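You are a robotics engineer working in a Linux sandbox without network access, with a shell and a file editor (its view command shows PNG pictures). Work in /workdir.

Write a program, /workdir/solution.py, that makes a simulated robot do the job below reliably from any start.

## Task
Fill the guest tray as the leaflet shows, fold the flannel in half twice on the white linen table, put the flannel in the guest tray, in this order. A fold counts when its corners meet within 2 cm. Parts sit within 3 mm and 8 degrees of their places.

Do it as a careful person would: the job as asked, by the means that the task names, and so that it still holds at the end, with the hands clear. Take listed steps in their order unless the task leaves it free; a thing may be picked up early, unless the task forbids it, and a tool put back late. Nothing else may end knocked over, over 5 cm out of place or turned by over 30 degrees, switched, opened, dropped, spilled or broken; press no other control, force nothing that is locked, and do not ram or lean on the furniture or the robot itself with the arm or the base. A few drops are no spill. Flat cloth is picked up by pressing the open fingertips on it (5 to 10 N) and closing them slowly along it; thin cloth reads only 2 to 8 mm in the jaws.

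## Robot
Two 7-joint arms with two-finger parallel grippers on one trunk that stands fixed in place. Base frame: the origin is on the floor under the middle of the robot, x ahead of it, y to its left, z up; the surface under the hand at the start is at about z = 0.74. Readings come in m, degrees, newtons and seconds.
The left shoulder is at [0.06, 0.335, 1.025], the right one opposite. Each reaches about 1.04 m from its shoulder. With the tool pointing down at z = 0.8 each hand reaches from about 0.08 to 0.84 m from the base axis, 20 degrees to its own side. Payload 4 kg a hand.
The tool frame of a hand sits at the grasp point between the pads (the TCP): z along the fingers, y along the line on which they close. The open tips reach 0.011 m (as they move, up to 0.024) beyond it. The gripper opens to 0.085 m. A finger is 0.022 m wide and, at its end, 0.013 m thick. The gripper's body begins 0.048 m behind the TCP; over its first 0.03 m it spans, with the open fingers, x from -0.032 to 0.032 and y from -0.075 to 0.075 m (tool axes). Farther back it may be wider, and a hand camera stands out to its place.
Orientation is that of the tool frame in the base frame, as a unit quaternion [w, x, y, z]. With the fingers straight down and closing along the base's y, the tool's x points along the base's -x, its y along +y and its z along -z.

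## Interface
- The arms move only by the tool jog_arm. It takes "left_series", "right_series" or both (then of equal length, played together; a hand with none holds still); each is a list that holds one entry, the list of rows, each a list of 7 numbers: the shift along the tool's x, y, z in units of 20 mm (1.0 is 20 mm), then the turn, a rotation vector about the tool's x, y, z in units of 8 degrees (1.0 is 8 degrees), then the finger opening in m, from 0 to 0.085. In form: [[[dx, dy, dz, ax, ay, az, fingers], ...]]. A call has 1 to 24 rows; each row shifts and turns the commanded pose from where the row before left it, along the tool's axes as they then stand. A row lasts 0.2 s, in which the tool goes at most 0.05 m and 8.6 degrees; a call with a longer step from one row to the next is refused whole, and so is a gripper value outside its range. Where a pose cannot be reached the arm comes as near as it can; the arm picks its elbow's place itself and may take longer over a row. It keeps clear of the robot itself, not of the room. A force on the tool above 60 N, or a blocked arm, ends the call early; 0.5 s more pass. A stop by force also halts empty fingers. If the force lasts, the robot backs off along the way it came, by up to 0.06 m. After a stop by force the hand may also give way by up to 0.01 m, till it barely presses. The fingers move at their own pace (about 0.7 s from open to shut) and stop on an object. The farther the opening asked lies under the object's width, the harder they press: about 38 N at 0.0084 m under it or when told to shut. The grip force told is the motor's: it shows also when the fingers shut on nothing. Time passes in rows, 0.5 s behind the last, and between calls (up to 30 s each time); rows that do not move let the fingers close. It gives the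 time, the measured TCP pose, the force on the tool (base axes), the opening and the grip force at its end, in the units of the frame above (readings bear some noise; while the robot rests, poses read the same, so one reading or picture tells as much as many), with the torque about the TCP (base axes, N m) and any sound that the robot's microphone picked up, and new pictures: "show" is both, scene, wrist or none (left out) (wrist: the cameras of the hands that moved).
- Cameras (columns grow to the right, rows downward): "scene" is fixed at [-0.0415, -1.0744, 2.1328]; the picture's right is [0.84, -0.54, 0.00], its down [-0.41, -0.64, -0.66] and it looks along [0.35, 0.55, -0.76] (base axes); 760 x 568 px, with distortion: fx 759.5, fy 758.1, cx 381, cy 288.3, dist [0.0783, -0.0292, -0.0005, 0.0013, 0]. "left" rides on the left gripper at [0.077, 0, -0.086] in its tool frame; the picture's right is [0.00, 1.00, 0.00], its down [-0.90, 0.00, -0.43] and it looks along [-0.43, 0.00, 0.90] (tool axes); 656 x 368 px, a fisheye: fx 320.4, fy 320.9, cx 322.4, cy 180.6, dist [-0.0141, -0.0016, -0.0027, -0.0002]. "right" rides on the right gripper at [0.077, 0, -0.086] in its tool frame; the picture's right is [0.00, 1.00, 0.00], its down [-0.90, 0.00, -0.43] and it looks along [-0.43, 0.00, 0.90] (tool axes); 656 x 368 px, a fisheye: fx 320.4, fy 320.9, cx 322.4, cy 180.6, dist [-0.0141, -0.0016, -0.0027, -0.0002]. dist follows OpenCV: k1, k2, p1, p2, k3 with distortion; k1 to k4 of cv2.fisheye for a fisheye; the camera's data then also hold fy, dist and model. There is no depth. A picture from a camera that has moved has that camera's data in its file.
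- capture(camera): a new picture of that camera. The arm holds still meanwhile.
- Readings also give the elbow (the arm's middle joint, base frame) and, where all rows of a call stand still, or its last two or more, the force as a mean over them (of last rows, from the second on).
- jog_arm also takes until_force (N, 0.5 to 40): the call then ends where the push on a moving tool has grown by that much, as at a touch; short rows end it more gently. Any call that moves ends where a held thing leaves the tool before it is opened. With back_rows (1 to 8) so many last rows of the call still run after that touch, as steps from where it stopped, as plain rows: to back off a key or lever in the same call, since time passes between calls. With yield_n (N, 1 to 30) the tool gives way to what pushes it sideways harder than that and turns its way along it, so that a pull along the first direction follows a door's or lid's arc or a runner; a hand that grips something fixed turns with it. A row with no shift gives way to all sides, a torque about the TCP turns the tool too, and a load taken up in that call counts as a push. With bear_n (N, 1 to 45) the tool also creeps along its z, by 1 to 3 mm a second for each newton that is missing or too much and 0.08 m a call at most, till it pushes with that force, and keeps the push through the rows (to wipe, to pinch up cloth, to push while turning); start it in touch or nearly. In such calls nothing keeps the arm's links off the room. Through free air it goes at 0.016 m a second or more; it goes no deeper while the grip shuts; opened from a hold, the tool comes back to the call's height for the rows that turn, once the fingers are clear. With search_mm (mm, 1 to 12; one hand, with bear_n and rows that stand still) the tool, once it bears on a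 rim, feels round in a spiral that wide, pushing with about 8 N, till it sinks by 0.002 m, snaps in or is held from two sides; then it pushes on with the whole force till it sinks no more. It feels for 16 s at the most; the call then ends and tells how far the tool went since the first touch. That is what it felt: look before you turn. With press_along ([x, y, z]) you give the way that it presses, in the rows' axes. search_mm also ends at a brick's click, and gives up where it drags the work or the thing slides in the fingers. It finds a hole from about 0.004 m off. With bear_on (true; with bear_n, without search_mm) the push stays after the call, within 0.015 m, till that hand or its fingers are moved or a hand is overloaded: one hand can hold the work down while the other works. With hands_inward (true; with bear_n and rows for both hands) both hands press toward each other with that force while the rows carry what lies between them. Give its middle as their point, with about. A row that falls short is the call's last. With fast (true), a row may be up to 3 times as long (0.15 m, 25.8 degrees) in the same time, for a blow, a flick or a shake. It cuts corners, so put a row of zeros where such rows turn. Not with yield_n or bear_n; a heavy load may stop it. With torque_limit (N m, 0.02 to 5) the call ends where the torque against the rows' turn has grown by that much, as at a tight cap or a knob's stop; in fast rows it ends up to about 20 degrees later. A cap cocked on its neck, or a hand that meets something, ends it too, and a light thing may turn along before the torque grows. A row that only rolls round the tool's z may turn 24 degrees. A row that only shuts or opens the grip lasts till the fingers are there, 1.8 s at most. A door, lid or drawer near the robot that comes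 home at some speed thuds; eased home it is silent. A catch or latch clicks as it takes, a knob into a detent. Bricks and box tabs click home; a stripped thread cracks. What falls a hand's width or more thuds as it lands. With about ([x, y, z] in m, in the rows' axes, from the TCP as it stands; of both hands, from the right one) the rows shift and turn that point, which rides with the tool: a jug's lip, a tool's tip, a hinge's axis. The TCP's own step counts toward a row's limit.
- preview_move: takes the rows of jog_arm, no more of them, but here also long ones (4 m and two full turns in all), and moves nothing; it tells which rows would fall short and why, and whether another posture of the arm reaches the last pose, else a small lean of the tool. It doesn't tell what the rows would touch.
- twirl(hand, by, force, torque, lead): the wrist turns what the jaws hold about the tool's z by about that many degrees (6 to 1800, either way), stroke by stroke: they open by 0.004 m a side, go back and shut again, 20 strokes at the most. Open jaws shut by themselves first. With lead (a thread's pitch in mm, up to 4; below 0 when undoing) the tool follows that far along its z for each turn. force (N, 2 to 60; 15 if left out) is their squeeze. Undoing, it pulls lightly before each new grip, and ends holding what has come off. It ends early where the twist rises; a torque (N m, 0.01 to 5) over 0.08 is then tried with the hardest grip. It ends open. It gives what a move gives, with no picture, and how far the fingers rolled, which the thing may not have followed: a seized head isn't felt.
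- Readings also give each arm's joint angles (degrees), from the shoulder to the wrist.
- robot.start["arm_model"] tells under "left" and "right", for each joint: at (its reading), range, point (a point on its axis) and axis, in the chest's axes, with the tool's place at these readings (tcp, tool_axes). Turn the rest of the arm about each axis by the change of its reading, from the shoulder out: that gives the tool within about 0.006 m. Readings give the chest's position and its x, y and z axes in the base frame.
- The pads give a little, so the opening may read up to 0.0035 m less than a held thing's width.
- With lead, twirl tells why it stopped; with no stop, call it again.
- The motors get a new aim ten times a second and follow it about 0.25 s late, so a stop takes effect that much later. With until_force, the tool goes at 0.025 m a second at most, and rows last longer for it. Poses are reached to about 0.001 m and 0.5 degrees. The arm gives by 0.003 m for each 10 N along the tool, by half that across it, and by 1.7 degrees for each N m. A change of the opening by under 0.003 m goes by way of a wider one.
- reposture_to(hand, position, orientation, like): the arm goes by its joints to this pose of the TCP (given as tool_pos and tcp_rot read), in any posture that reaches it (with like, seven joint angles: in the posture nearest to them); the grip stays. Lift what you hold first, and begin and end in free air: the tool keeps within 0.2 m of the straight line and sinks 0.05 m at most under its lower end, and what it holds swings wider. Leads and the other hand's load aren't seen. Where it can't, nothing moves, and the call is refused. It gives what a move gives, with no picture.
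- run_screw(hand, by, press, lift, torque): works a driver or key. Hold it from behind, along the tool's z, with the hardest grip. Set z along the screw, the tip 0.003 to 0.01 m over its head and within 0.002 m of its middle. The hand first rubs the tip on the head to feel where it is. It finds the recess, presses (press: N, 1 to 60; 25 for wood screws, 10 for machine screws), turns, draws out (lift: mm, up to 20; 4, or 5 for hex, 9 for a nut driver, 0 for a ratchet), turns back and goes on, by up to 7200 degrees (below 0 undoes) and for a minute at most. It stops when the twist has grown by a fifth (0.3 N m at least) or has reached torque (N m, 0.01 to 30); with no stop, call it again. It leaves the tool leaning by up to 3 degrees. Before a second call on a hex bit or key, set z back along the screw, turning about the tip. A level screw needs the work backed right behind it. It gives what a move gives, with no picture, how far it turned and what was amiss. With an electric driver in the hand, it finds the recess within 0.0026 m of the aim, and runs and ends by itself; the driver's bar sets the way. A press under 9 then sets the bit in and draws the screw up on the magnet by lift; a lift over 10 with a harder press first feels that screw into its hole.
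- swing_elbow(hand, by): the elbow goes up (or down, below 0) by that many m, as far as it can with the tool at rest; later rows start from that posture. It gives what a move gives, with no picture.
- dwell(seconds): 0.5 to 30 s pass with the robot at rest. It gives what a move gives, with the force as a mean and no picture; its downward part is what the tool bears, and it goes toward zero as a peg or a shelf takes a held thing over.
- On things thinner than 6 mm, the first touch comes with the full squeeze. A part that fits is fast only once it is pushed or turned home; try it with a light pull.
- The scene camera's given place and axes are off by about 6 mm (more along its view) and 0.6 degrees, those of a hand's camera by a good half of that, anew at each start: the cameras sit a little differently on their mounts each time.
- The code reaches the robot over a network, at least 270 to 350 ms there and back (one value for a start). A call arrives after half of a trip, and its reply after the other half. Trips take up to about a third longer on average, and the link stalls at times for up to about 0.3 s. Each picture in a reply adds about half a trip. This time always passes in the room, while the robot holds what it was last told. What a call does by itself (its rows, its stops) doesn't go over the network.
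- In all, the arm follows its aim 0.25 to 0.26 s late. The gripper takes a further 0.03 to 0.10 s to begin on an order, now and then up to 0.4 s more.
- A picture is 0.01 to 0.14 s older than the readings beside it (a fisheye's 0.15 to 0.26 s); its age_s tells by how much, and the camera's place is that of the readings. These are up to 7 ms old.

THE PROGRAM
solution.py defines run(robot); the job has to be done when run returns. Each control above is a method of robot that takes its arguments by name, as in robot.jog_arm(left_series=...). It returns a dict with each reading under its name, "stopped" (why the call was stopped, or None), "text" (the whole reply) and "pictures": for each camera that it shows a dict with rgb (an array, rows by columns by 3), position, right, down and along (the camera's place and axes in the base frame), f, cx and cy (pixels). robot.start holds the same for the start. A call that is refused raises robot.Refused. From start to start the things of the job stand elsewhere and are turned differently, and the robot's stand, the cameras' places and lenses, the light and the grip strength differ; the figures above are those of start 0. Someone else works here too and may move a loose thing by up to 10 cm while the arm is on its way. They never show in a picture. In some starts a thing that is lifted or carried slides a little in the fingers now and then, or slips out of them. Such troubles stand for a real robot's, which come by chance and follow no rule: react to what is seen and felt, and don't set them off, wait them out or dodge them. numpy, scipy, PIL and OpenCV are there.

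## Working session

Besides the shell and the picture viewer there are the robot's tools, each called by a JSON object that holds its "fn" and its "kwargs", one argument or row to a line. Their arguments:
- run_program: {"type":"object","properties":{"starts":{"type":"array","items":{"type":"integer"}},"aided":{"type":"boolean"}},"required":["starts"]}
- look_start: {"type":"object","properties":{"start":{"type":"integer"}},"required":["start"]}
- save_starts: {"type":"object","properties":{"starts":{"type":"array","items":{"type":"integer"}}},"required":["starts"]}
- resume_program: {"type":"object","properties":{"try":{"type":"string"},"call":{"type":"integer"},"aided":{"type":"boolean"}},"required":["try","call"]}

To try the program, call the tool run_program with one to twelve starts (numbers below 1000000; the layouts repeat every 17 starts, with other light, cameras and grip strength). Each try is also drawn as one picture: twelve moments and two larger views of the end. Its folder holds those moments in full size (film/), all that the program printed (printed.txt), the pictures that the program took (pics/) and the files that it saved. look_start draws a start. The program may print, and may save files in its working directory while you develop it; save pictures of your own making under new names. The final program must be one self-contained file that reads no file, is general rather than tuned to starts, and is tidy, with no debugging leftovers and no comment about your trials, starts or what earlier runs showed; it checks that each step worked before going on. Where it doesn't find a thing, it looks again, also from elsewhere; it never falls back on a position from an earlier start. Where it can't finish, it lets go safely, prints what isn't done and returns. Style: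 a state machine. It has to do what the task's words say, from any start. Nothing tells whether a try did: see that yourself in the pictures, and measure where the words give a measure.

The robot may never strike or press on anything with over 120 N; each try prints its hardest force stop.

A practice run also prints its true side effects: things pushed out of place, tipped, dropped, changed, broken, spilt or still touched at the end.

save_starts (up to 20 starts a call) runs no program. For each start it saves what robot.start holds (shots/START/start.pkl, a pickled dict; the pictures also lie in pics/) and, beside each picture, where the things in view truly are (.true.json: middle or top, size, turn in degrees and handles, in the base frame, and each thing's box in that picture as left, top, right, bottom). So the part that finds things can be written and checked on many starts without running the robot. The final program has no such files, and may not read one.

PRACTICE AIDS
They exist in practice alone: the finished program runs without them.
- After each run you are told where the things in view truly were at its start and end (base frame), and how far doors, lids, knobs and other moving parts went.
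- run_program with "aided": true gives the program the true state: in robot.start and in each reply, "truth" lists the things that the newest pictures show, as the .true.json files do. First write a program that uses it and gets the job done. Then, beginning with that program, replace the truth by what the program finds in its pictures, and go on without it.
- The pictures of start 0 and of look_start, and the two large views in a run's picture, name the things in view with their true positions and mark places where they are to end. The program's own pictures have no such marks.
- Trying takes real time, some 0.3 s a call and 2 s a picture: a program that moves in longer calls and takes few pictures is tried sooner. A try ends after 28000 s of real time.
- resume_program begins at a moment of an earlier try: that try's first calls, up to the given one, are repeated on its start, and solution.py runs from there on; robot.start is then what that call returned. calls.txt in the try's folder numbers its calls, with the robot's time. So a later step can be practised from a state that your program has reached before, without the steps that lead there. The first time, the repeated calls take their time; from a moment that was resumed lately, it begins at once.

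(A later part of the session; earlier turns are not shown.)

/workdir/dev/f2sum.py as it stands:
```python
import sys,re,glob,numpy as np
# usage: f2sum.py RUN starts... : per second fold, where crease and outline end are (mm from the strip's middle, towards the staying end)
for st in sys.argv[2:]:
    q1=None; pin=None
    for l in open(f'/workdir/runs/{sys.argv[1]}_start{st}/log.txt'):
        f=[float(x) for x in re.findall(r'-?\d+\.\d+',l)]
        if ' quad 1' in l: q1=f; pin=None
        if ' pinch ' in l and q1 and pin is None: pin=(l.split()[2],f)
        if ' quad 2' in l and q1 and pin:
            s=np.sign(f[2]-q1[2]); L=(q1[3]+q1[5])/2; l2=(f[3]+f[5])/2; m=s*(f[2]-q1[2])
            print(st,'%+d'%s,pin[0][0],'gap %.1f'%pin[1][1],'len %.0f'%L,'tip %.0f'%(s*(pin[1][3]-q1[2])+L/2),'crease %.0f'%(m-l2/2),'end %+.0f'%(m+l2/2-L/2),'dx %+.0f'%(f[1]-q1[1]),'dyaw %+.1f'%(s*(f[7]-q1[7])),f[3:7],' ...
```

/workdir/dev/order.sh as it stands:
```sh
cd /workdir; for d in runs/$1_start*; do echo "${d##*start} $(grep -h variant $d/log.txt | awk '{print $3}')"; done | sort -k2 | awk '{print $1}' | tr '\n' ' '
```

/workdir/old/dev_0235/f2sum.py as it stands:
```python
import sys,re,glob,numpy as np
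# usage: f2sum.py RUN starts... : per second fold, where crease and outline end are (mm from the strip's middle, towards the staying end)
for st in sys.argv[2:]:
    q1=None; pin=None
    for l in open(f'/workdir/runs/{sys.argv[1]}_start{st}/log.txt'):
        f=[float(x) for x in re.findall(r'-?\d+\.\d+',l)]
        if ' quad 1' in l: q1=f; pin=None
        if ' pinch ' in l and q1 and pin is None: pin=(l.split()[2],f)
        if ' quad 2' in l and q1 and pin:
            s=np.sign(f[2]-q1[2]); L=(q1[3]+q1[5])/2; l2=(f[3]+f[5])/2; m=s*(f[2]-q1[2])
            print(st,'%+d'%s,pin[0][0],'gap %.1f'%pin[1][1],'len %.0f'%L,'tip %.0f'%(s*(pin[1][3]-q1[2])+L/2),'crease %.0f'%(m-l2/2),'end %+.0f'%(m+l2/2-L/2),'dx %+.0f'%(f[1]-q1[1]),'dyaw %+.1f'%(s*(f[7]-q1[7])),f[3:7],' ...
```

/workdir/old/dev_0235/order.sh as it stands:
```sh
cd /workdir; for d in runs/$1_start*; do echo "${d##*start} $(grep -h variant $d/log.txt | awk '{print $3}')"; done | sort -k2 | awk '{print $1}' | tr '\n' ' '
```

{"fn": "run_program", "kwargs": {
  "starts": [265,266,267,269,272,276,277,280,282,283,284,286],
  "aided": true
}}

```text
start 265: the program ran to its end; ended at 164 s after 46 calls; force stops 0; side effects: none; picture: runs/063_start265/film.png
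truly, at the start (base frame, m): guest tray middle [0.61, -0.04, 0.754], turned -89.0 degrees; guest soap dish middle [0.522, -0.211, 0.753], turned 70.0 degrees; guest soap middle [0.509, -0.37, 0.751], turned -166.0 degrees; rinsing tumbler middle [0.867, -0.32, 0.783], turned -167.0 degrees; cotton pad jar middle [0.567, -0.453, 0.763], turned -130.0 degrees; jar lid middle [0.689, -0.235, 0.755], turned -103.0 degrees; small shampoo bottle middle [0.772, -0.32, 0.78], turned 60.0 degrees; small conditioner bottle middle [0.581, -0.354, 0.78], turned 81.0 degrees; small lotion bottle middle [0.764, -0.406, 0.78], turned -88.0 degrees; flannel middle [0.645, 0.327, 0.756]; white linen table top [0.735, 0.1, 0.74], turned 90.0 degrees; guest tray top [0.529, -0.042, 0.746], turned -89.0 degrees
truly, at the end (base frame, m): guest tray middle [0.61, -0.04, 0.754], turned -89.0 degrees; guest soap dish middle [0.522, -0.211, 0.753], turned 70.0 degrees; guest soap middle [0.509, -0.37, 0.751], turned -166.0 degrees; rinsing tumbler middle [0.867, -0.32, 0.783], turned -167.0 degrees; cotton pad jar middle [0.567, -0.453, 0.763], turned -130.0 degrees; jar lid middle [0.689, -0.235, 0.755], turned -103.0 degrees; small shampoo bottle middle [0.772, -0.32, 0.78], turned 60.0 degrees; small conditioner bottle middle [0.581, -0.354, 0.78], turned 81.0 degrees; small lotion bottle middle [0.764, -0.406, 0.78], turned -88.0 degrees; flannel middle [0.645, 0.243, 0.753]; white linen table top [0.735, 0.1, 0.74], turned 90.0 degrees; guest tray top [0.529, -0.042, 0.746], turned -89.0 degrees; guest tray leaflet middle [0.942, 0.031, 0.873], turned -99.0 degrees

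start 266: the program ran to its end; ended at 175 s after 48 calls; force stops 0; side effects: none; picture: runs/063_start266/film.png
truly, at the start (base frame, m): guest tray middle [0.601, -0.127, 0.754], turned 86.0 degrees; guest soap dish middle [0.485, -0.381, 0.753], turned -88.0 degrees; guest soap middle [0.536, -0.505, 0.751], turned -166.0 degrees; rinsing tumbler middle [0.736, -0.518, 0.783], turned -176.0 degrees; cotton pad jar middle [0.683, -0.379, 0.763], turned -163.0 degrees; jar lid middle [0.631, -0.511, 0.755], turned 3.0 degrees; small shampoo bottle middle [0.426, -0.59, 0.78], turned 120.0 degrees; small conditioner bottle middle [0.564, -0.391, 0.78], turned -174.0 degrees; small lotion bottle middle [0.471, -0.463, 0.78], turned 19.0 degrees; flannel middle [0.568, 0.195, 0.756]; white linen table top [0.735, -0.05, 0.74], turned 90.0 degrees; guest tray top [0.682, -0.133, 0.746], turned 86.0 degrees
truly, at the end (base frame, m): guest tray middle [0.601, -0.127, 0.754], turned 86.0 degrees; guest soap dish middle [0.485, -0.381, 0.753], turned -88.0 degrees; guest soap middle [0.536, -0.505, 0.751], turned -166.0 degrees; rinsing tumbler middle [0.736, -0.518, 0.783], turned -176.0 degrees; cotton pad jar middle [0.683, -0.379, 0.763], turned -163.0 degrees; jar lid middle [0.631, -0.511, 0.755], turned 3.0 degrees; small shampoo bottle middle [0.426, -0.59, 0.78], turned 120.0 degrees; small conditioner bottle middle [0.564, -0.391, 0.78], turned -174.0 degrees; small lotion bottle middle [0.471, -0.463, 0.78], turned 19.0 degrees; flannel middle [0.659, 0.166, 0.753]; white linen table top [0.735, -0.05, 0.74], turned 90.0 degrees; guest tray top [0.682, -0.133, 0.746], turned 86.0 degrees; guest tray leaflet middle [0.911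, -0.112, 0.873], turned -91.0 degrees

start 267: the program ran to its end; ended at 181 s after 50 calls; force stops 0; side effects: none; picture: runs/063_start267/film.png
truly, at the start (base frame, m): guest tray middle [0.568, -0.06, 0.754], turned -103.0 degrees; guest soap dish middle [0.398, -0.266, 0.753], turned -120.0 degrees; guest soap middle [0.602, -0.375, 0.751], turned -165.0 degrees; rinsing tumbler middle [0.758, -0.337, 0.783], turned 121.0 degrees; cotton pad jar middle [0.669, -0.453, 0.763], turned 61.0 degrees; jar lid middle [0.521, -0.305, 0.755], turned 18.0 degrees; small shampoo bottle middle [0.382, -0.377, 0.78], turned 162.0 degrees; small conditioner bottle middle [0.594, -0.232, 0.78], turned -31.0 degrees; small lotion bottle middle [0.631, -0.302, 0.78], turned -94.0 degrees; flannel middle [0.569, 0.277, 0.757]; white linen table top [0.685, 0.05, 0.74], turned 90.0 degrees; guest tray top [0.489, -0.043, 0.746], turned -103.0 degrees
truly, at the end (base frame, m): guest tray middle [0.568, -0.06, 0.754], turned -103.0 degrees; guest soap dish middle [0.398, -0.266, 0.753], turned -120.0 degrees; guest soap middle [0.602, -0.375, 0.751], turned -165.0 degrees; rinsing tumbler middle [0.758, -0.337, 0.783], turned 121.0 degrees; cotton pad jar middle [0.669, -0.453, 0.763], turned 61.0 degrees; jar lid middle [0.521, -0.305, 0.755], turned 18.0 degrees; small shampoo bottle middle [0.382, -0.377, 0.78], turned 162.0 degrees; small conditioner bottle middle [0.594, -0.232, 0.78], turned -31.0 degrees; small lotion bottle middle [0.631, -0.302, 0.78], turned -94.0 degrees; flannel middle [0.588, 0.266, 0.752]; white linen table top [0.685, 0.05, 0.74], turned 90.0 degrees; guest tray top [0.489, -0.043, 0.746], turned -103.0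 degrees; guest tray leaflet middle [0.908, -0.036, 0.873], turned -88.0 degrees

start 269: the program ran to its end; ended at 205 s after 63 calls; force stops 0; side effects: none; picture: runs/063_start269/film.png
truly, at the start (base frame, m): guest tray middle [0.588, -0.033, 0.754], turned -90.0 degrees; guest soap dish middle [0.39, -0.198, 0.753], turned -8.0 degrees; guest soap middle [0.428, -0.448, 0.751], turned -154.0 degrees; rinsing tumbler middle [0.63, -0.338, 0.783], turned -85.0 degrees; cotton pad jar middle [0.748, -0.402, 0.763], turned 24.0 degrees; jar lid middle [0.48, -0.204, 0.755], turned -6.0 degrees; small shampoo bottle middle [0.627, -0.259, 0.78], turned 81.0 degrees; small conditioner bottle middle [0.528, -0.364, 0.78], turned 97.0 degrees; small lotion bottle middle [0.412, -0.337, 0.78], turned -82.0 degrees; flannel middle [0.63, 0.277, 0.755]; white linen table top [0.685, 0.05, 0.74], turned 90.0 degrees; guest tray top [0.507, -0.034, 0.746], turned -90.0 degrees; guest tray leaflet middle [0.911, 0.155, 0.873], turned -91.0 degrees
truly, at the end (base frame, m): guest tray middle [0.588, -0.033, 0.754], turned -90.0 degrees; guest soap dish middle [0.39, -0.198, 0.753], turned -8.0 degrees; guest soap middle [0.428, -0.448, 0.751], turned -154.0 degrees; rinsing tumbler middle [0.63, -0.338, 0.783], turned -85.0 degrees; cotton pad jar middle [0.748, -0.402, 0.763], turned 24.0 degrees; jar lid middle [0.48, -0.204, 0.755], turned -6.0 degrees; small shampoo bottle middle [0.627, -0.259, 0.78], turned 81.0 degrees; small conditioner bottle middle [0.528, -0.364, 0.78], turned 97.0 degrees; small lotion bottle middle [0.412, -0.337, 0.78], turned -82.0 degrees; flannel middle [0.605, 0.243, 0.753]; white linen table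 top [0.685, 0.05, 0.74], turned 90.0 degrees; guest tray top [0.507, -0.034, 0.746], turned -90.0 degrees; guest tray leaflet middle [0.911, 0.155, 0.873], turned -91.0 degrees

start 272: the program ran to its end; ended at 263 s after 75 calls; force stops 0; side effects: none; picture: runs/063_start272/film.png
truly, at the start (base frame, m): guest tray middle [0.603, -0.04, 0.754], turned -71.0 degrees; guest soap dish middle [0.428, -0.256, 0.753], turned -95.0 degrees; guest soap middle [0.385, -0.364, 0.751], turned -47.0 degrees; rinsing tumbler middle [0.707, -0.283, 0.783], turned -47.0 degrees; cotton pad jar middle [0.825, -0.258, 0.763], turned 97.0 degrees; jar lid middle [0.529, -0.511, 0.755], turned -13.0 degrees; small shampoo bottle middle [0.563, -0.401, 0.78], turned -155.0 degrees; small conditioner bottle middle [0.699, -0.464, 0.78], turned 71.0 degrees; small lotion bottle middle [0.456, -0.4, 0.78], turned 4.0 degrees; flannel middle [0.632, 0.219, 0.758]; white linen table top [0.685, 0.05, 0.74], turned 90.0 degrees; guest tray top [0.527, -0.065, 0.746], turned -71.0 degrees
truly, at the end (base frame, m): guest tray middle [0.603, -0.04, 0.754], turned -71.0 degrees; guest soap dish middle [0.428, -0.256, 0.753], turned -95.0 degrees; guest soap middle [0.385, -0.364, 0.751], turned -47.0 degrees; rinsing tumbler middle [0.707, -0.283, 0.783], turned -47.0 degrees; cotton pad jar middle [0.825, -0.258, 0.763], turned 97.0 degrees; jar lid middle [0.529, -0.511, 0.755], turned -13.0 degrees; small shampoo bottle middle [0.563, -0.401, 0.78], turned -155.0 degrees; small conditioner bottle middle [0.699, -0.464, 0.78], turned 71.0 degrees; small lotion bottle middle [0.456, -0.4, 0.78], turned 4.0 degrees; flannel middle [0.54, -0.071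, 0.758]; white linen table top [0.685, 0.05, 0.74], turned 90.0 degrees; guest tray top [0.527, -0.065, 0.746], turned -71.0 degrees; guest tray leaflet middle [0.929, 0.05, 0.873], turned -90.0 degrees

start 276: the program ran to its end; ended at 244 s after 71 calls; force stops 0; side effects: none; picture: runs/063_start276/film.png
truly, at the start (base frame, m): guest tray middle [0.714, -0.116, 0.754], turned -78.0 degrees; guest soap dish middle [0.639, -0.347, 0.753], turned -90.0 degrees; guest soap middle [0.591, -0.477, 0.751], turned 9.0 degrees; rinsing tumbler middle [0.775, -0.464, 0.783], turned 20.0 degrees; cotton pad jar middle [0.554, -0.359, 0.763], turned 18.0 degrees; jar lid middle [0.79, -0.34, 0.755], turned -149.0 degrees; small shampoo bottle middle [0.48, -0.493, 0.78], turned 140.0 degrees; small conditioner bottle middle [0.686, -0.477, 0.78], turned 81.0 degrees; small lotion bottle middle [0.619, -0.568, 0.78], turned 48.0 degrees; flannel middle [0.611, 0.119, 0.755]; white linen table top [0.785, -0.05, 0.74], turned 90.0 degrees; guest tray top [0.635, -0.133, 0.746], turned -78.0 degrees
truly, at the end (base frame, m): guest tray middle [0.714, -0.116, 0.754], turned -78.0 degrees; guest soap dish middle [0.639, -0.347, 0.753], turned -90.0 degrees; guest soap middle [0.591, -0.477, 0.751], turned 9.0 degrees; rinsing tumbler middle [0.775, -0.464, 0.783], turned 20.0 degrees; cotton pad jar middle [0.554, -0.359, 0.763], turned 18.0 degrees; jar lid middle [0.79, -0.34, 0.755], turned -149.0 degrees; small shampoo bottle middle [0.48, -0.493, 0.78], turned 140.0 degrees; small conditioner bottle middle [0.686, -0.477, 0.78], turned 81.0 degrees; small lotion bottle middle [0.619, -0.568, 0.78], turned 48.0 degrees; flannel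 middle [0.637, -0.139, 0.759]; white linen table top [0.785, -0.05, 0.74], turned 90.0 degrees; guest tray top [0.635, -0.133, 0.746], turned -78.0 degrees

start 277: the program ran to its end; ended at 180 s after 51 calls; force stops 0; side effects: none; picture: runs/063_start277/film.png
truly, at the start (base frame, m): guest tray middle [0.614, -0.087, 0.754], turned 75.0 degrees; guest soap dish middle [0.475, -0.342, 0.753], turned -18.0 degrees; guest soap middle [0.604, -0.548, 0.751], turned -155.0 degrees; rinsing tumbler middle [0.92, -0.328, 0.783], turned -111.0 degrees; cotton pad jar middle [0.573, -0.343, 0.763], turned 11.0 degrees; jar lid middle [0.742, -0.427, 0.755], turned -160.0 degrees; small shampoo bottle middle [0.798, -0.353, 0.78], turned -140.0 degrees; small conditioner bottle middle [0.646, -0.363, 0.78], turned 55.0 degrees; small lotion bottle middle [0.583, -0.422, 0.78], turned 169.0 degrees; flannel middle [0.592, 0.209, 0.755]; white linen table top [0.735, 0.0, 0.74], turned 90.0 degrees; guest tray top [0.692, -0.107, 0.746], turned 75.0 degrees
truly, at the end (base frame, m): guest tray middle [0.614, -0.087, 0.754], turned 75.0 degrees; guest soap dish middle [0.475, -0.342, 0.753], turned -18.0 degrees; guest soap middle [0.604, -0.548, 0.751], turned -155.0 degrees; rinsing tumbler middle [0.92, -0.328, 0.783], turned -111.0 degrees; cotton pad jar middle [0.573, -0.343, 0.763], turned 11.0 degrees; jar lid middle [0.742, -0.427, 0.755], turned -160.0 degrees; small shampoo bottle middle [0.798, -0.353, 0.78], turned -140.0 degrees; small conditioner bottle middle [0.646, -0.363, 0.78], turned 55.0 degrees; small lotion bottle middle [0.583, -0.422, 0.78], turned 169.0 degrees; flannel middle [0.639, 0.258, 0.753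]; white linen table top [0.735, 0.0, 0.74], turned 90.0 degrees; guest tray top [0.692, -0.107, 0.746], turned 75.0 degrees; guest tray leaflet middle [0.949, 0.046, 0.873], turned -95.0 degrees

start 280: the program ran to its end; ended at 257 s after 76 calls; force stops 0; side effects: none; picture: runs/063_start280/film.png
truly, at the start (base frame, m): guest tray middle [0.605, -0.124, 0.754], turned -72.0 degrees; guest soap dish middle [0.546, -0.336, 0.753], turned -160.0 degrees; guest soap middle [0.424, -0.413, 0.751], turned -66.0 degrees; rinsing tumbler middle [0.533, -0.446, 0.783], turned 99.0 degrees; cotton pad jar middle [0.413, -0.558, 0.763], turned 98.0 degrees; jar lid middle [0.834, -0.325, 0.755], turned -29.0 degrees; small shampoo bottle middle [0.353, -0.473, 0.78], turned 103.0 degrees; small conditioner bottle middle [0.667, -0.425, 0.78], turned 94.0 degrees; small lotion bottle middle [0.4, -0.347, 0.78], turned -89.0 degrees; flannel middle [0.503, 0.083, 0.757]; white linen table top [0.685, -0.05, 0.74], turned 90.0 degrees; guest tray top [0.528, -0.149, 0.746], turned -72.0 degrees
truly, at the end (base frame, m): guest tray middle [0.605, -0.124, 0.754], turned -72.0 degrees; guest soap dish middle [0.546, -0.336, 0.753], turned -160.0 degrees; guest soap middle [0.424, -0.413, 0.751], turned -66.0 degrees; rinsing tumbler middle [0.533, -0.446, 0.783], turned 99.0 degrees; cotton pad jar middle [0.413, -0.558, 0.763], turned 98.0 degrees; jar lid middle [0.834, -0.325, 0.755], turned -29.0 degrees; small shampoo bottle middle [0.353, -0.473, 0.78], turned 103.0 degrees; small conditioner bottle middle [0.667, -0.425, 0.78], turned 94.0 degrees; small lotion bottle middle [0.4, -0.347, 0.78], turned -89.0 degrees; flannel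 middle [0.533, -0.16, 0.758]; white linen table top [0.685, -0.05, 0.74], turned 90.0 degrees; guest tray top [0.528, -0.149, 0.746], turned -72.0 degrees; guest tray leaflet middle [0.928, -0.029, 0.873], turned -90.0 degrees

start 282: the program ran to its end; ended at 258 s after 76 calls; force stops 0; side effects: none; picture: runs/063_start282/film.png
truly, at the start (base frame, m): guest tray middle [0.61, -0.04, 0.754], turned -89.0 degrees; guest soap dish middle [0.522, -0.211, 0.753], turned 70.0 degrees; guest soap middle [0.509, -0.37, 0.751], turned -166.0 degrees; rinsing tumbler middle [0.867, -0.32, 0.783], turned -167.0 degrees; cotton pad jar middle [0.567, -0.453, 0.763], turned -130.0 degrees; jar lid middle [0.689, -0.235, 0.755], turned -103.0 degrees; small shampoo bottle middle [0.772, -0.32, 0.78], turned 60.0 degrees; small conditioner bottle middle [0.581, -0.354, 0.78], turned 81.0 degrees; small lotion bottle middle [0.764, -0.406, 0.78], turned -88.0 degrees; flannel middle [0.645, 0.327, 0.756]; white linen table top [0.735, 0.1, 0.74], turned 90.0 degrees; guest tray top [0.529, -0.042, 0.746], turned -89.0 degrees
truly, at the end (base frame, m): guest tray middle [0.61, -0.04, 0.754], turned -89.0 degrees; guest soap dish middle [0.522, -0.211, 0.753], turned 70.0 degrees; guest soap middle [0.509, -0.37, 0.751], turned -166.0 degrees; rinsing tumbler middle [0.867, -0.32, 0.783], turned -167.0 degrees; cotton pad jar middle [0.567, -0.453, 0.763], turned -130.0 degrees; jar lid middle [0.689, -0.235, 0.755], turned -103.0 degrees; small shampoo bottle middle [0.772, -0.32, 0.78], turned 60.0 degrees; small conditioner bottle middle [0.581, -0.354, 0.78], turned 81.0 degrees; small lotion bottle middle [0.764, -0.406, 0.78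], turned -88.0 degrees; flannel middle [0.532, -0.05, 0.759]; white linen table top [0.735, 0.1, 0.74], turned 90.0 degrees; guest tray top [0.529, -0.042, 0.746], turned -89.0 degrees; guest tray leaflet middle [0.942, 0.031, 0.873], turned -99.0 degrees

start 283: the program ran to its end; ended at 260 s after 72 calls; force stops 0; side effects: none; picture: runs/063_start283/film.png
truly, at the start (base frame, m): guest tray middle [0.601, -0.127, 0.754], turned 86.0 degrees; guest soap dish middle [0.484, -0.381, 0.753], turned -88.0 degrees; guest soap middle [0.536, -0.505, 0.751], turned -166.0 degrees; rinsing tumbler middle [0.736, -0.518, 0.783], turned -176.0 degrees; cotton pad jar middle [0.683, -0.379, 0.763], turned -163.0 degrees; jar lid middle [0.63, -0.511, 0.755], turned 3.0 degrees; small shampoo bottle middle [0.426, -0.591, 0.78], turned 120.0 degrees; small conditioner bottle middle [0.564, -0.391, 0.78], turned -174.0 degrees; small lotion bottle middle [0.471, -0.463, 0.78], turned 19.0 degrees; flannel middle [0.568, 0.195, 0.756]; white linen table top [0.735, -0.05, 0.74], turned 90.0 degrees; guest tray top [0.682, -0.133, 0.746], turned 86.0 degrees
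truly, at the end (base frame, m): guest tray middle [0.601, -0.127, 0.754], turned 86.0 degrees; guest soap dish middle [0.484, -0.381, 0.753], turned -88.0 degrees; guest soap middle [0.536, -0.505, 0.751], turned -166.0 degrees; rinsing tumbler middle [0.736, -0.518, 0.783], turned -176.0 degrees; cotton pad jar middle [0.683, -0.379, 0.763], turned -163.0 degrees; jar lid middle [0.63, -0.511, 0.755], turned 3.0 degrees; small shampoo bottle middle [0.426, -0.591, 0.78], turned 120.0 degrees; small conditioner bottle middle [0.564, -0.391, 0.78], turned -174.0 degrees; small lotion bottle middle [0.471, -0.463, 0.78], turned 19.0 degrees; flannel middle [0.682, -0.148, 0.759]; white linen table top [0.735, -0.05, 0.74], turned 90.0 degrees; guest tray top [0.682, -0.133, 0.746], turned 86.0 degrees; guest tray leaflet middle [0.911, -0.112, 0.873], turned -91.0 degrees

start 284: the program ran to its end; ended at 175 s after 50 calls; force stops 0; side effects: none; picture: runs/063_start284/film.png
truly, at the start (base frame, m): guest tray middle [0.568, -0.06, 0.754], turned -103.0 degrees; guest soap dish middle [0.398, -0.266, 0.753], turned -120.0 degrees; guest soap middle [0.602, -0.375, 0.751], turned -165.0 degrees; rinsing tumbler middle [0.758, -0.337, 0.783], turned 121.0 degrees; cotton pad jar middle [0.669, -0.453, 0.763], turned 61.0 degrees; jar lid middle [0.521, -0.305, 0.755], turned 18.0 degrees; small shampoo bottle middle [0.382, -0.377, 0.78], turned 162.0 degrees; small conditioner bottle middle [0.594, -0.232, 0.78], turned -31.0 degrees; small lotion bottle middle [0.631, -0.302, 0.78], turned -94.0 degrees; flannel middle [0.569, 0.277, 0.757]; white linen table top [0.685, 0.05, 0.74], turned 90.0 degrees; guest tray top [0.489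, -0.043, 0.746], turned -103.0 degrees
truly, at the end (base frame, m): guest tray middle [0.568, -0.06, 0.754], turned -103.0 degrees; guest soap dish middle [0.398, -0.266, 0.753], turned -120.0 degrees; guest soap middle [0.602, -0.375, 0.751], turned -165.0 degrees; rinsing tumbler middle [0.758, -0.337, 0.783], turned 121.0 degrees; cotton pad jar middle [0.669, -0.453, 0.763], turned 61.0 degrees; jar lid middle [0.521, -0.305, 0.755], turned 18.0 degrees; small shampoo bottle middle [0.382, -0.377, 0.78], turned 162.0 degrees; small conditioner bottle middle [0.594, -0.232, 0.78], turned -31.0 degrees; small lotion bottle middle [0.631, -0.302, 0.78], turned -94.0 degrees; flannel middle [0.605, 0.255, 0.752]; white linen table top [0.685, 0.05, 0.74], turned 90.0 degrees; guest tray top [0.489, -0.043, 0.746], turned -103.0 degrees; guest tray leaflet middle [0.908, -0.036, 0.873], turned -88.0 degrees

start 286: the program ran to its end; ended at 282 s after 87 calls; force stops 0; side effects: none; picture: runs/063_start286/film.png
truly, at the start (base frame, m): guest tray middle [0.588, -0.033, 0.754], turned -90.0 degrees; guest soap dish middle [0.39, -0.198, 0.753], turned -8.0 degrees; guest soap middle [0.428, -0.448, 0.751], turned -154.0 degrees; rinsing tumbler middle [0.63, -0.338, 0.783], turned -85.0 degrees; cotton pad jar middle [0.748, -0.402, 0.763], turned 24.0 degrees; jar lid middle [0.48, -0.204, 0.755], turned -6.0 degrees; small shampoo bottle middle [0.627, -0.259, 0.78], turned 81.0 degrees; small conditioner bottle middle [0.528, -0.364, 0.78], turned 97.0 degrees; small lotion bottle middle [0.412, -0.337, 0.78], turned -82.0 degrees; flannel middle [0.63, 0.277, 0.755]; white linen table top [0.685, 0.05, 0.74], turned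 90.0 degrees; guest tray top [0.507, -0.034, 0.746], turned -90.0 degrees; guest tray leaflet middle [0.911, 0.155, 0.873], turned -91.0 degrees
truly, at the end (base frame, m): guest tray middle [0.588, -0.033, 0.754], turned -90.0 degrees; guest soap dish middle [0.39, -0.198, 0.753], turned -8.0 degrees; guest soap middle [0.428, -0.448, 0.751], turned -154.0 degrees; rinsing tumbler middle [0.63, -0.338, 0.783], turned -85.0 degrees; cotton pad jar middle [0.748, -0.402, 0.763], turned 24.0 degrees; jar lid middle [0.48, -0.204, 0.755], turned -6.0 degrees; small shampoo bottle middle [0.627, -0.259, 0.78], turned 81.0 degrees; small conditioner bottle middle [0.528, -0.364, 0.78], turned 97.0 degrees; small lotion bottle middle [0.412, -0.337, 0.78], turned -82.0 degrees; flannel middle [0.51, -0.045, 0.759]; white linen table top [0.685, 0.05, 0.74], turned 90.0 degrees; guest tray top [0.507, -0.034, 0.746], turned -90.0 degrees; guest tray leaflet middle [0.911, 0.155, 0.873], turned -91.0 degrees
```

```bash
cd /workdir && cat > dev/csum.py <<'E'
import sys,re
# usage: csum.py RUN starts... : compact story of the cloth
for st in sys.argv[2:]:
    o=[]; n=0
    for l in open(f'/workdir/runs/{sys.argv[1]}_start{st}/log.txt'):
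        f=[float(x) for x in re.findall(r'-?\d+\.\d+',l)]; w=l.split()
        if 'variant' in l: o.append(w[-1])
        if ' steps ' in l: o.append('%s %.0f,%.0f'%(w[2][:2],f[1],f[2]))
        if ' quad 0' in l: o.append('.' if w[-1]=='SPREAD' else '|' if w[-1]=='FOLD_ONCE' else '0'+w[-1])
        elif ' quad ' in l: o.append('Q%s(%.0f %.0f %.0f %.0f r%.0f)%s;'%(w[2],*f[3:7],f[8],{'FOLD_AGAIN':''}.get(w[-1],w[-1][:4])))
        if 'SETBACK' in l: o.append('!'+l.split('SETBACK')[1].strip()[-22:])
    print(st,' '.join(o))
E
S=$(sh dev/order.sh 063); python3 dev/csum.py 063 $S; python3 dev/f2sum.py 063 $S | cut -c1-70; python3 dev/t_steps.py 063 8 table,tray $S; cp tmp/a.png tmp/b.png; cd dev; python3 face_show.py 063 5 far $S
```

```text
265 S-1 . | in 17,50 Q1(263 131 272 125 r6)UNFO; ta 10,4 Q2(132 138 140 142 r3)SLID;
266 S-1 . | in 13,0 ou 0,0 Q1(265 131 269 133 r6); ta 13,8 Q2(136 138 145 136 r6)SLID;
267 S-1 . | in 8,1 ou 0,3 Q1(266 133 268 131 r4); ta 14,0 Q2(136 139 148 136 r5)SLID;
269 S-1 . ! not catch the flannel . | Q1(267 130 277 135 r15)UNFO; in 24,0 ou 2,2 ta 29,18 Q2(135 130 146 138 r3)UNFO;
277 S-1 . | in 10,10 ou 0,1 Q1(266 132 261 127 r4); Q2(135 141 148 136 r12)UNFO; ta 17,2
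284 S-1 . | in 14,0 ou 2,4 Q1(266 129 270 132 r3); ta 12,3 Q2(137 137 143 135 r4)SLID;
272 S1 . | ou 0,2 in 14,1 Q1(265 131 269 131 r3); ta 20,4 Q2(132 137 143 135 r3)SLID; ta 19,3 Q2(133 136 143 136 r4)STOW; tr 18,2 Q2(131 135 142 142 r5)INSP;
276 S1 . | ou 0,7 in 20,2 Q1(265 130 271 129 r4)UNFO; ta 23,8 Q2(132 138 147 135 r5)UNFO; ta 22,7 Q2(132 137 147 136 r6)SLID; ta 22,8 Q2(133 134 148 138 r6)STOW; tr 28,5 Q2(137 139 152 142 r7)INSP;
280 S1 . | ou 0,5 in 15,1 Q1(268 132 267 130 r5); ta 20,8 Q2(135 134 146 137 r3)UNFO; ta 20,8 Q2(135 134 146 137 r3)SLID; ta 20,8 Q2(134 133 146 138 r3)STOW; tr 18,2 Q2(135 133 142 142 r5)INSP;
282 S1 . | ou 0,17 in 15,2 Q1(264 130 261 128 r10); ta 29,14 Q2(132 138 143 138 r7)UNFO; ta 30,14 Q2(132 138 142 138 r8)SLID; ta 30,10 Q2(132 132 141 143 r8)STOW; tr 32,8 Q2(138 138 149 140 r6)INSP;
283 S1 . | ou 41,0 Q1(268 132 258 129 r5)UNFO; ta 21,6 Q2(133 142 138 133 r3)UNFO; ta 20,7 Q2(133 142 137 133 r4)SLID; ta 22,5 Q2(133 138 138 136 r4)STOW; tr 25,2 Q2(138 141 146 137 r4)INSP;
286 S1 . ! not catch the flannel . | ou 0,22 Q1(267 127 264 130 r8)UNFO; ta 24,13 Q2(133 142 141 130 r6)UNFO; ta 24,14 Q2(132 142 141 130 r7)SLID; ta 22,10 Q2(132 138 142 132 r7)STOW; tr 24,8 Q2(137 140 149 137 r9)INSP;
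265 -1 l gap 9.9 len 268 tip 53 crease -8 end -6 dx +2 dyaw -1.7 [132.
266 -1 l gap 8.8 len 267 tip 53 crease 5 end +12 dx +1 dyaw -6.4 [135.
267 -1 l gap 8.9 len 267 tip 53 crease -13 end -4 dx -6 dyaw +1.0 [135
269 -1 l gap 7.3 len 272 tip 53 crease -16 end -11 dx +6 dyaw +0.6 [13
277 -1 l gap 8.1 len 264 tip 52 crease -18 end -8 dx -7 dyaw +3.7 [135
284 -1 l gap 11.2 len 268 tip 53 crease -11 end -5 dx +7 dyaw -0.1 [13
272 +1 l gap 8.8 len 267 tip 54 crease -10 end -6 dx +6 dyaw +0.0 [132
276 +1 l gap 8.6 len 268 tip 52 crease -16 end -10 dx +7 dyaw +0.0 [13
280 +1 l gap 8.1 len 268 tip 53 crease -10 end -4 dx -2 dyaw -1.6 [134
282 +1 l gap 7.3 len 262 tip 51 crease -14 end -8 dx -2 dyaw +0.8 [131
283 +1 l gap 13.9 len 263 tip 51 crease -7 end -3 dx +4 dyaw -3.1 [132
286 +1 l gap 8.4 len 265 tip 51 crease -14 end -9 dx +1 dyaw +0.4 [133
```

View /workdir/tmp/a.png

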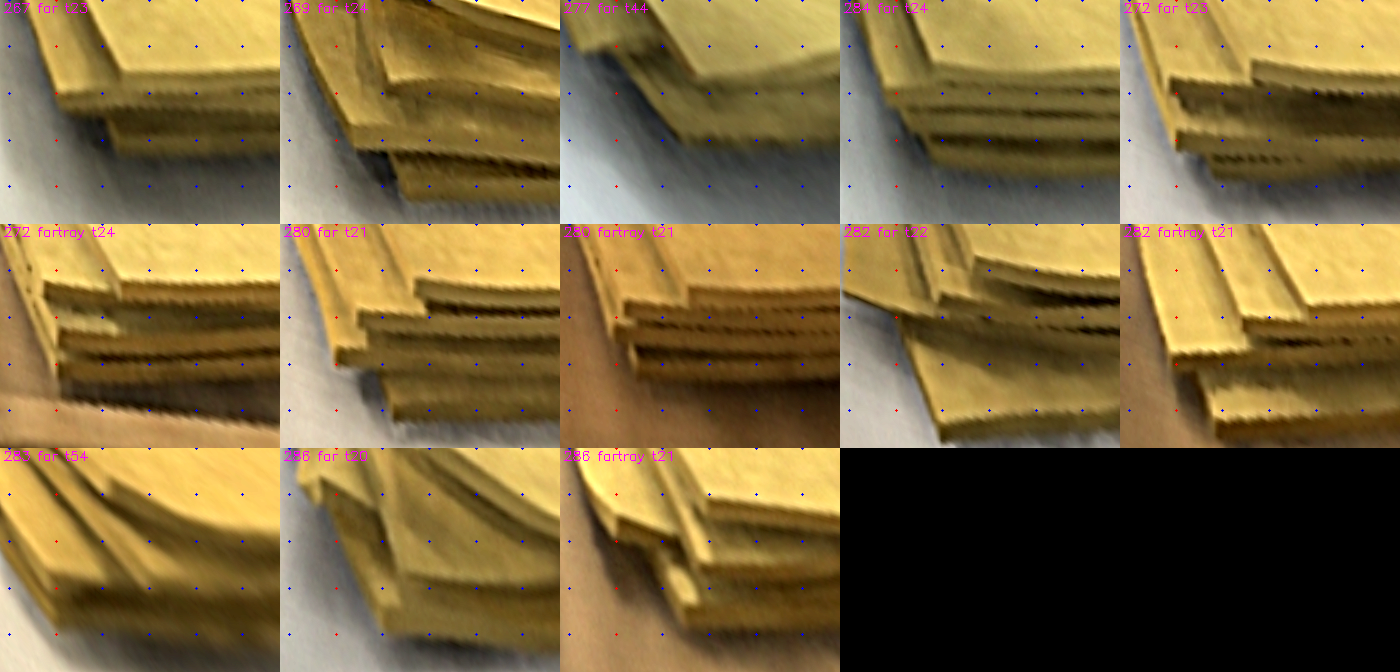

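View /workdir/tmp/b.png

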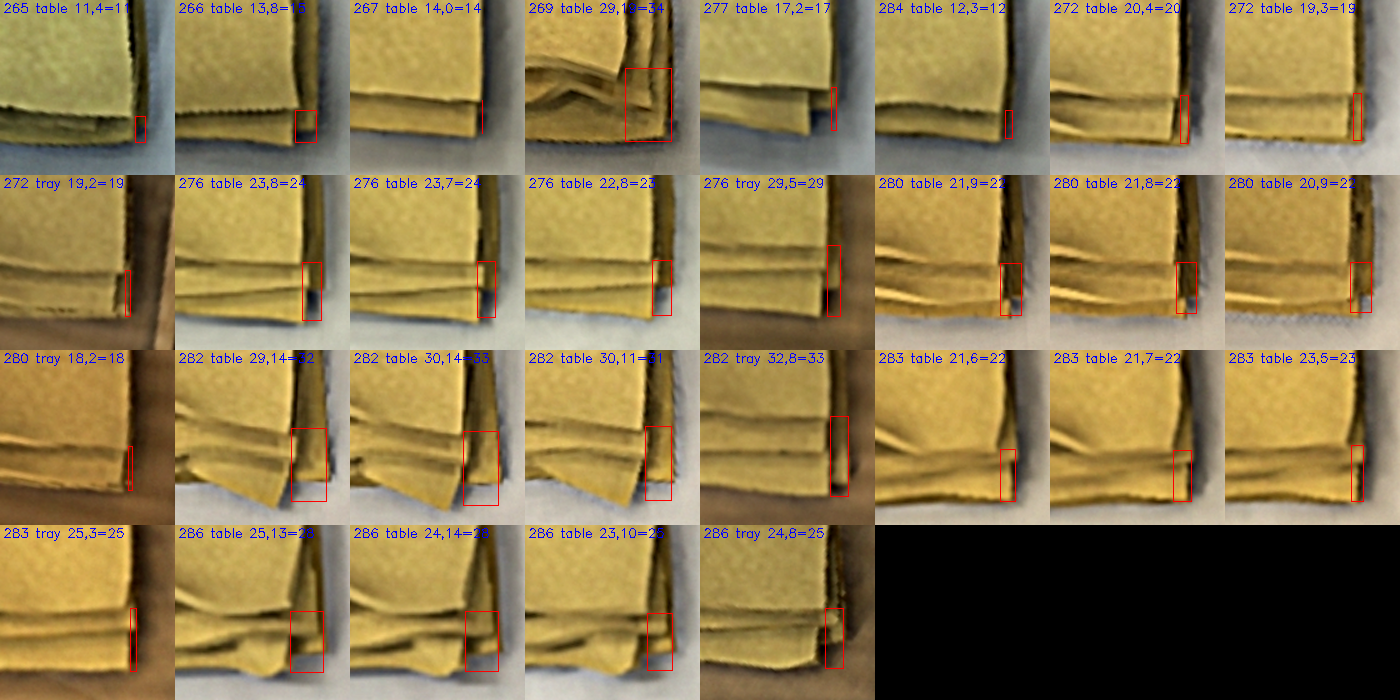

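```bash
cd /workdir && S=$(sh dev/order.sh 063); python3 dev/fold1_show.py 063 4 $S; cp tmp/a.png tmp/b.png; python3 dev/t_steps.py 063 8 in1,out1 $S; for s in $S; do echo $s $(grep -A8 FOLD_ONCE.call runs/063_start$s/log.txt | grep pinch | cut -c10-) $(grep -B1 FOLD_ONCE.call runs/063_start$s/log.txt | head -1| cut -c18-90); done; python3 dev/f2sum.py 059 $(ls -d runs/059_start* | sed 's/.*start//') | cut -c1-62
```

```text
265 pinch left gap 3.5 tip [473.0 425.1 743.1] pinch right gap 4.0 tip [475.9 199.1 744.9] 570.9 313.6] [263.8 264.4 252.5 257.9] yaw 1.3 blunt 0 ragged 10.2 area 0
266 pinch left gap 4.6 tip [498.4 368.8 743.4] pinch right gap 3.8 tip [476.3 145.3 745.1] 585.9 251.4] [264.0 269.2 256.0 260.8] yaw -3.0 blunt 0 ragged 5.3 area 0
267 pinch left gap 4.9 tip [439.4 457.9 743.0] pinch right gap 4.0 tip [409.3 234.0 745.6] 520.7 338.0] [263.3 269.4 254.1 258.8] yaw -5.0 blunt 0 ragged 7.5 area 0
269 pinch left gap 3.0 tip [408.2 400.8 744.6] pinch right gap 5.6 tip [435.4 177.3 745.2] 520.9 297.2] [262.9 265.1 260.4 266.1] yaw 5.7 blunt 0 ragged 5.4 area 0.
277 pinch left gap 4.8 tip [488.7 438.3 742.3] pinch right gap 3.9 tip [463.1 215.9 744.9] 574.5 319.9] [264.1 267.0 253.2 260.8] yaw -4.0 blunt 0 ragged 5.7 area 0
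284 pinch left gap 4.4 tip [415.4 428.2 745.4] pinch right gap 4.3 tip [431.9 204.9 745.2] 521.4 321.3] [263.9 264.0 253.9 265.3] yaw 3.6 blunt 0 ragged 6.4 area 0.
272 pinch left gap 4.3 tip [446.9 424.7 742.7] pinch right gap 4.7 tip [433.2 199.8 746.0] 539.6 305.7] [263.2 267.6 264.4 267.2] yaw -3.5 blunt 0 ragged 4.4 area 0
276 pinch left gap 4.8 tip [526.0 320.9 745.5] pinch right gap 4.5 tip [513.2 93.3 745.3] 615.5 203.2] [264.3 261.3 254.5 266.1] yaw -2.3 blunt 0 ragged 7.1 area 0
280 pinch left gap 5.4 tip [417.7 313.4 745.5] pinch right gap 4.1 tip [429.1 86.8 744.9] 521.8 202.5] [264.9 265.0 256.1 264.5] yaw 2.5 blunt 0 ragged 5.3 area 0.
282 pinch left gap 3.7 tip [472.3 382.9 743.0] pinch right gap 4.0 tip [459.7 158.3 745.0] 560.8 264.8] [263.5 264.9 255.3 256.9] yaw -2.6 blunt 0 ragged 11.0 area
283 pinch left gap 4.2 tip [484.1 297.2 744.0] pinch right gap 4.0 tip [477.9 69.1 745.8] 581.5 183.4] [265.8 268.6 258.3 264.7] yaw 0.0 blunt 0 ragged 3.7 area 0.
286 pinch left gap 4.8 tip [427.1 360.8 744.7] pinch right gap 4.4 tip [428.3 134.9 745.3] 526.9 246.4] [264.7 265.1 254.8 265.8] yaw 0.1 blunt 0 ragged 8.2 area 0.
170 +1 l gap 8.3 len 269 tip 52 crease -2 end +0 dx +4 dyaw +0
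170 +1 l gap 8.5 len 266 tip 53 crease -12 end -11 dx +9 dyaw 
172 -1 r gap 10.4 len 269 tip 52 crease -1 end +6 dx +0 dyaw +
173 -1 r gap 8.2 len 266 tip 52 crease 1 end +12 dx -16 dyaw -
173 -1 r gap 9.6 len 268 tip 52 crease -3 end +12 dx -6 dyaw +
173 -1 r gap 11.8 len 267 tip 52 crease 5 end +14 dx +5 dyaw -
174 +1 l gap 11.8 len 268 tip 52 crease -12 end -9 dx -2 dyaw 
176 -1 r gap 10.6 len 270 tip 52 crease 8 end +18 dx -1 dyaw +
176 -1 r gap 10.0 len 266 tip 52 crease -2 end +8 dx -16 dyaw 
177 -1 r gap 7.9 len 266 tip 52 crease 4 end +17 dx -2 dyaw -0
179 -1 r gap 11.1 len 265 tip 53 crease 9 end +19 dx -8 dyaw -
179 -1 r gap 11.5 len 265 tip 52 crease 6 end +15 dx -6 dyaw +
183 -1 r gap 8.3 len 266 tip 52 crease 2 end +13 dx +3 dyaw -2
183 -1 r gap 8.2 len 263 tip 59 crease -2 end +9 dx -27 dyaw +
184 +1 l gap 9.3 len 261 tip 53 crease -8 end -1 dx -9 dyaw +1
184 +1 l gap 7.6 len 268 tip 52 crease -12 end -5 dx +4 dyaw -
185 -1 r gap 14.7 len 267 tip 53 crease -1 end +5 dx -23 dyaw 
186 -1 r gap 15.3 len 266 tip 51 crease -4 end +4 dx -2 dyaw -
```

View /workdir/tmp/b.png

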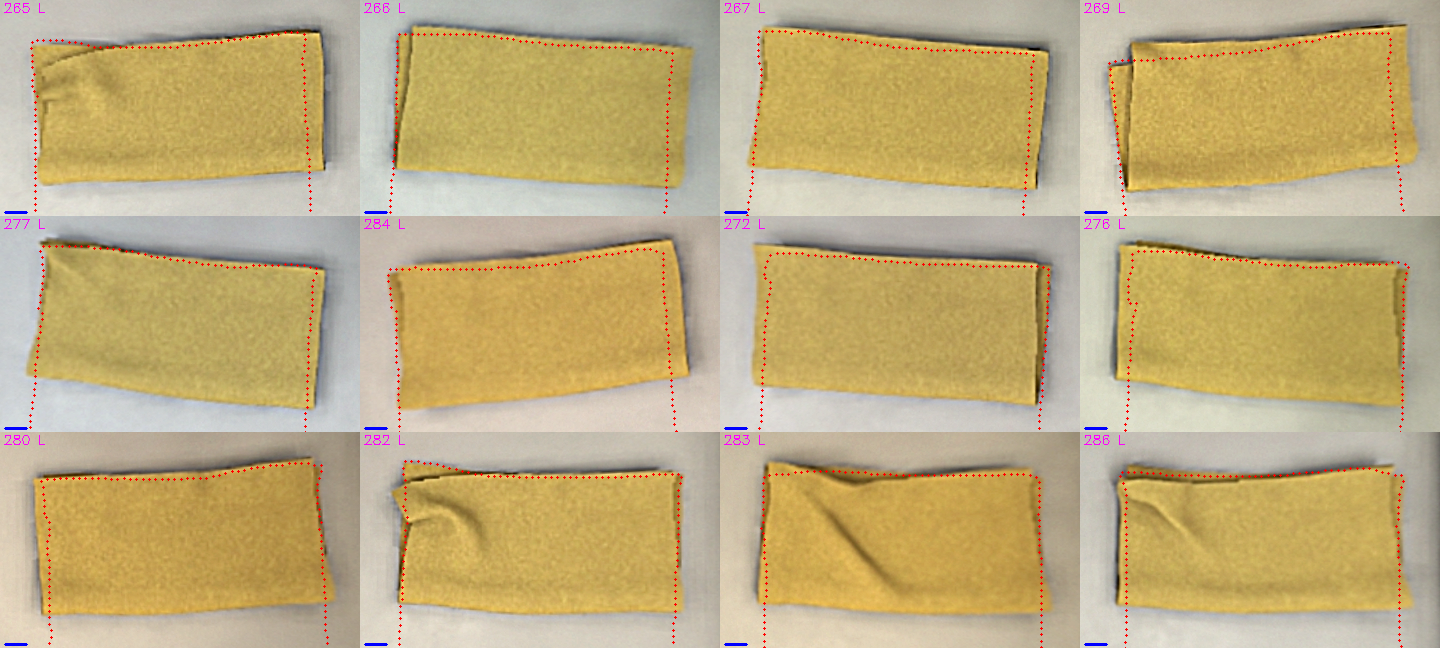

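```bash
cd /workdir && python3 dev/fold1_show.py 061 6 $(sh dev/order.sh 061); cp tmp/a.png tmp/b.png; python3 dev/fold1_show.py 059 6 172 173 176 177 179 183 185 186; python3 -c "
import cv2,numpy as np
a=cv2.imread('tmp/b.png'); b=cv2.imread('tmp/a.png'); im=np.vstack([a,b]); cv2.imwrite('tmp/a.png',cv2.resize(im,None,fx=.7,fy=.7,interpolation=cv2.INTER_AREA))"; grep -h -B3 -A4 'def pinch(' runs/059_start172/solution.py | tail -4; for s in 216 221 225 229 231 235; do echo $s $(grep -A8 FOLD_ONCE.call runs/061_start$s/log.txt | grep pinch | cut -c10-); done
```

```text
        """Presses each hand's open fingertips on the flannel and closes them slowly along its way."""
        self.approach(ways)
        self.holders = tuple(ways)
        for hand, way in ways.items():
216 pinch right gap 4.4 tip [428.6 205.1 746.2] pinch left gap 5.2 tip [428.7 430.1 742.9]
221 pinch right gap 4.7 tip [428.4 242.5 745.5] pinch left gap 4.0 tip [434.9 469.3 743.0]
225 pinch right gap 4.0 tip [511.0 160.4 745.5] pinch left gap 4.7 tip [530.8 385.9 744.5]
229 pinch right gap 4.6 tip [412.9 174.5 746.6] pinch left gap 4.0 tip [431.9 400.7 743.5]
231 pinch right gap 4.0 tip [461.5 215.9 746.5] pinch left gap 4.5 tip [467.4 442.4 743.0]
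235 pinch right gap 5.0 tip [429.5 195.4 746.1] pinch left gap 3.3 tip [428.6 423.1 743.9]
```

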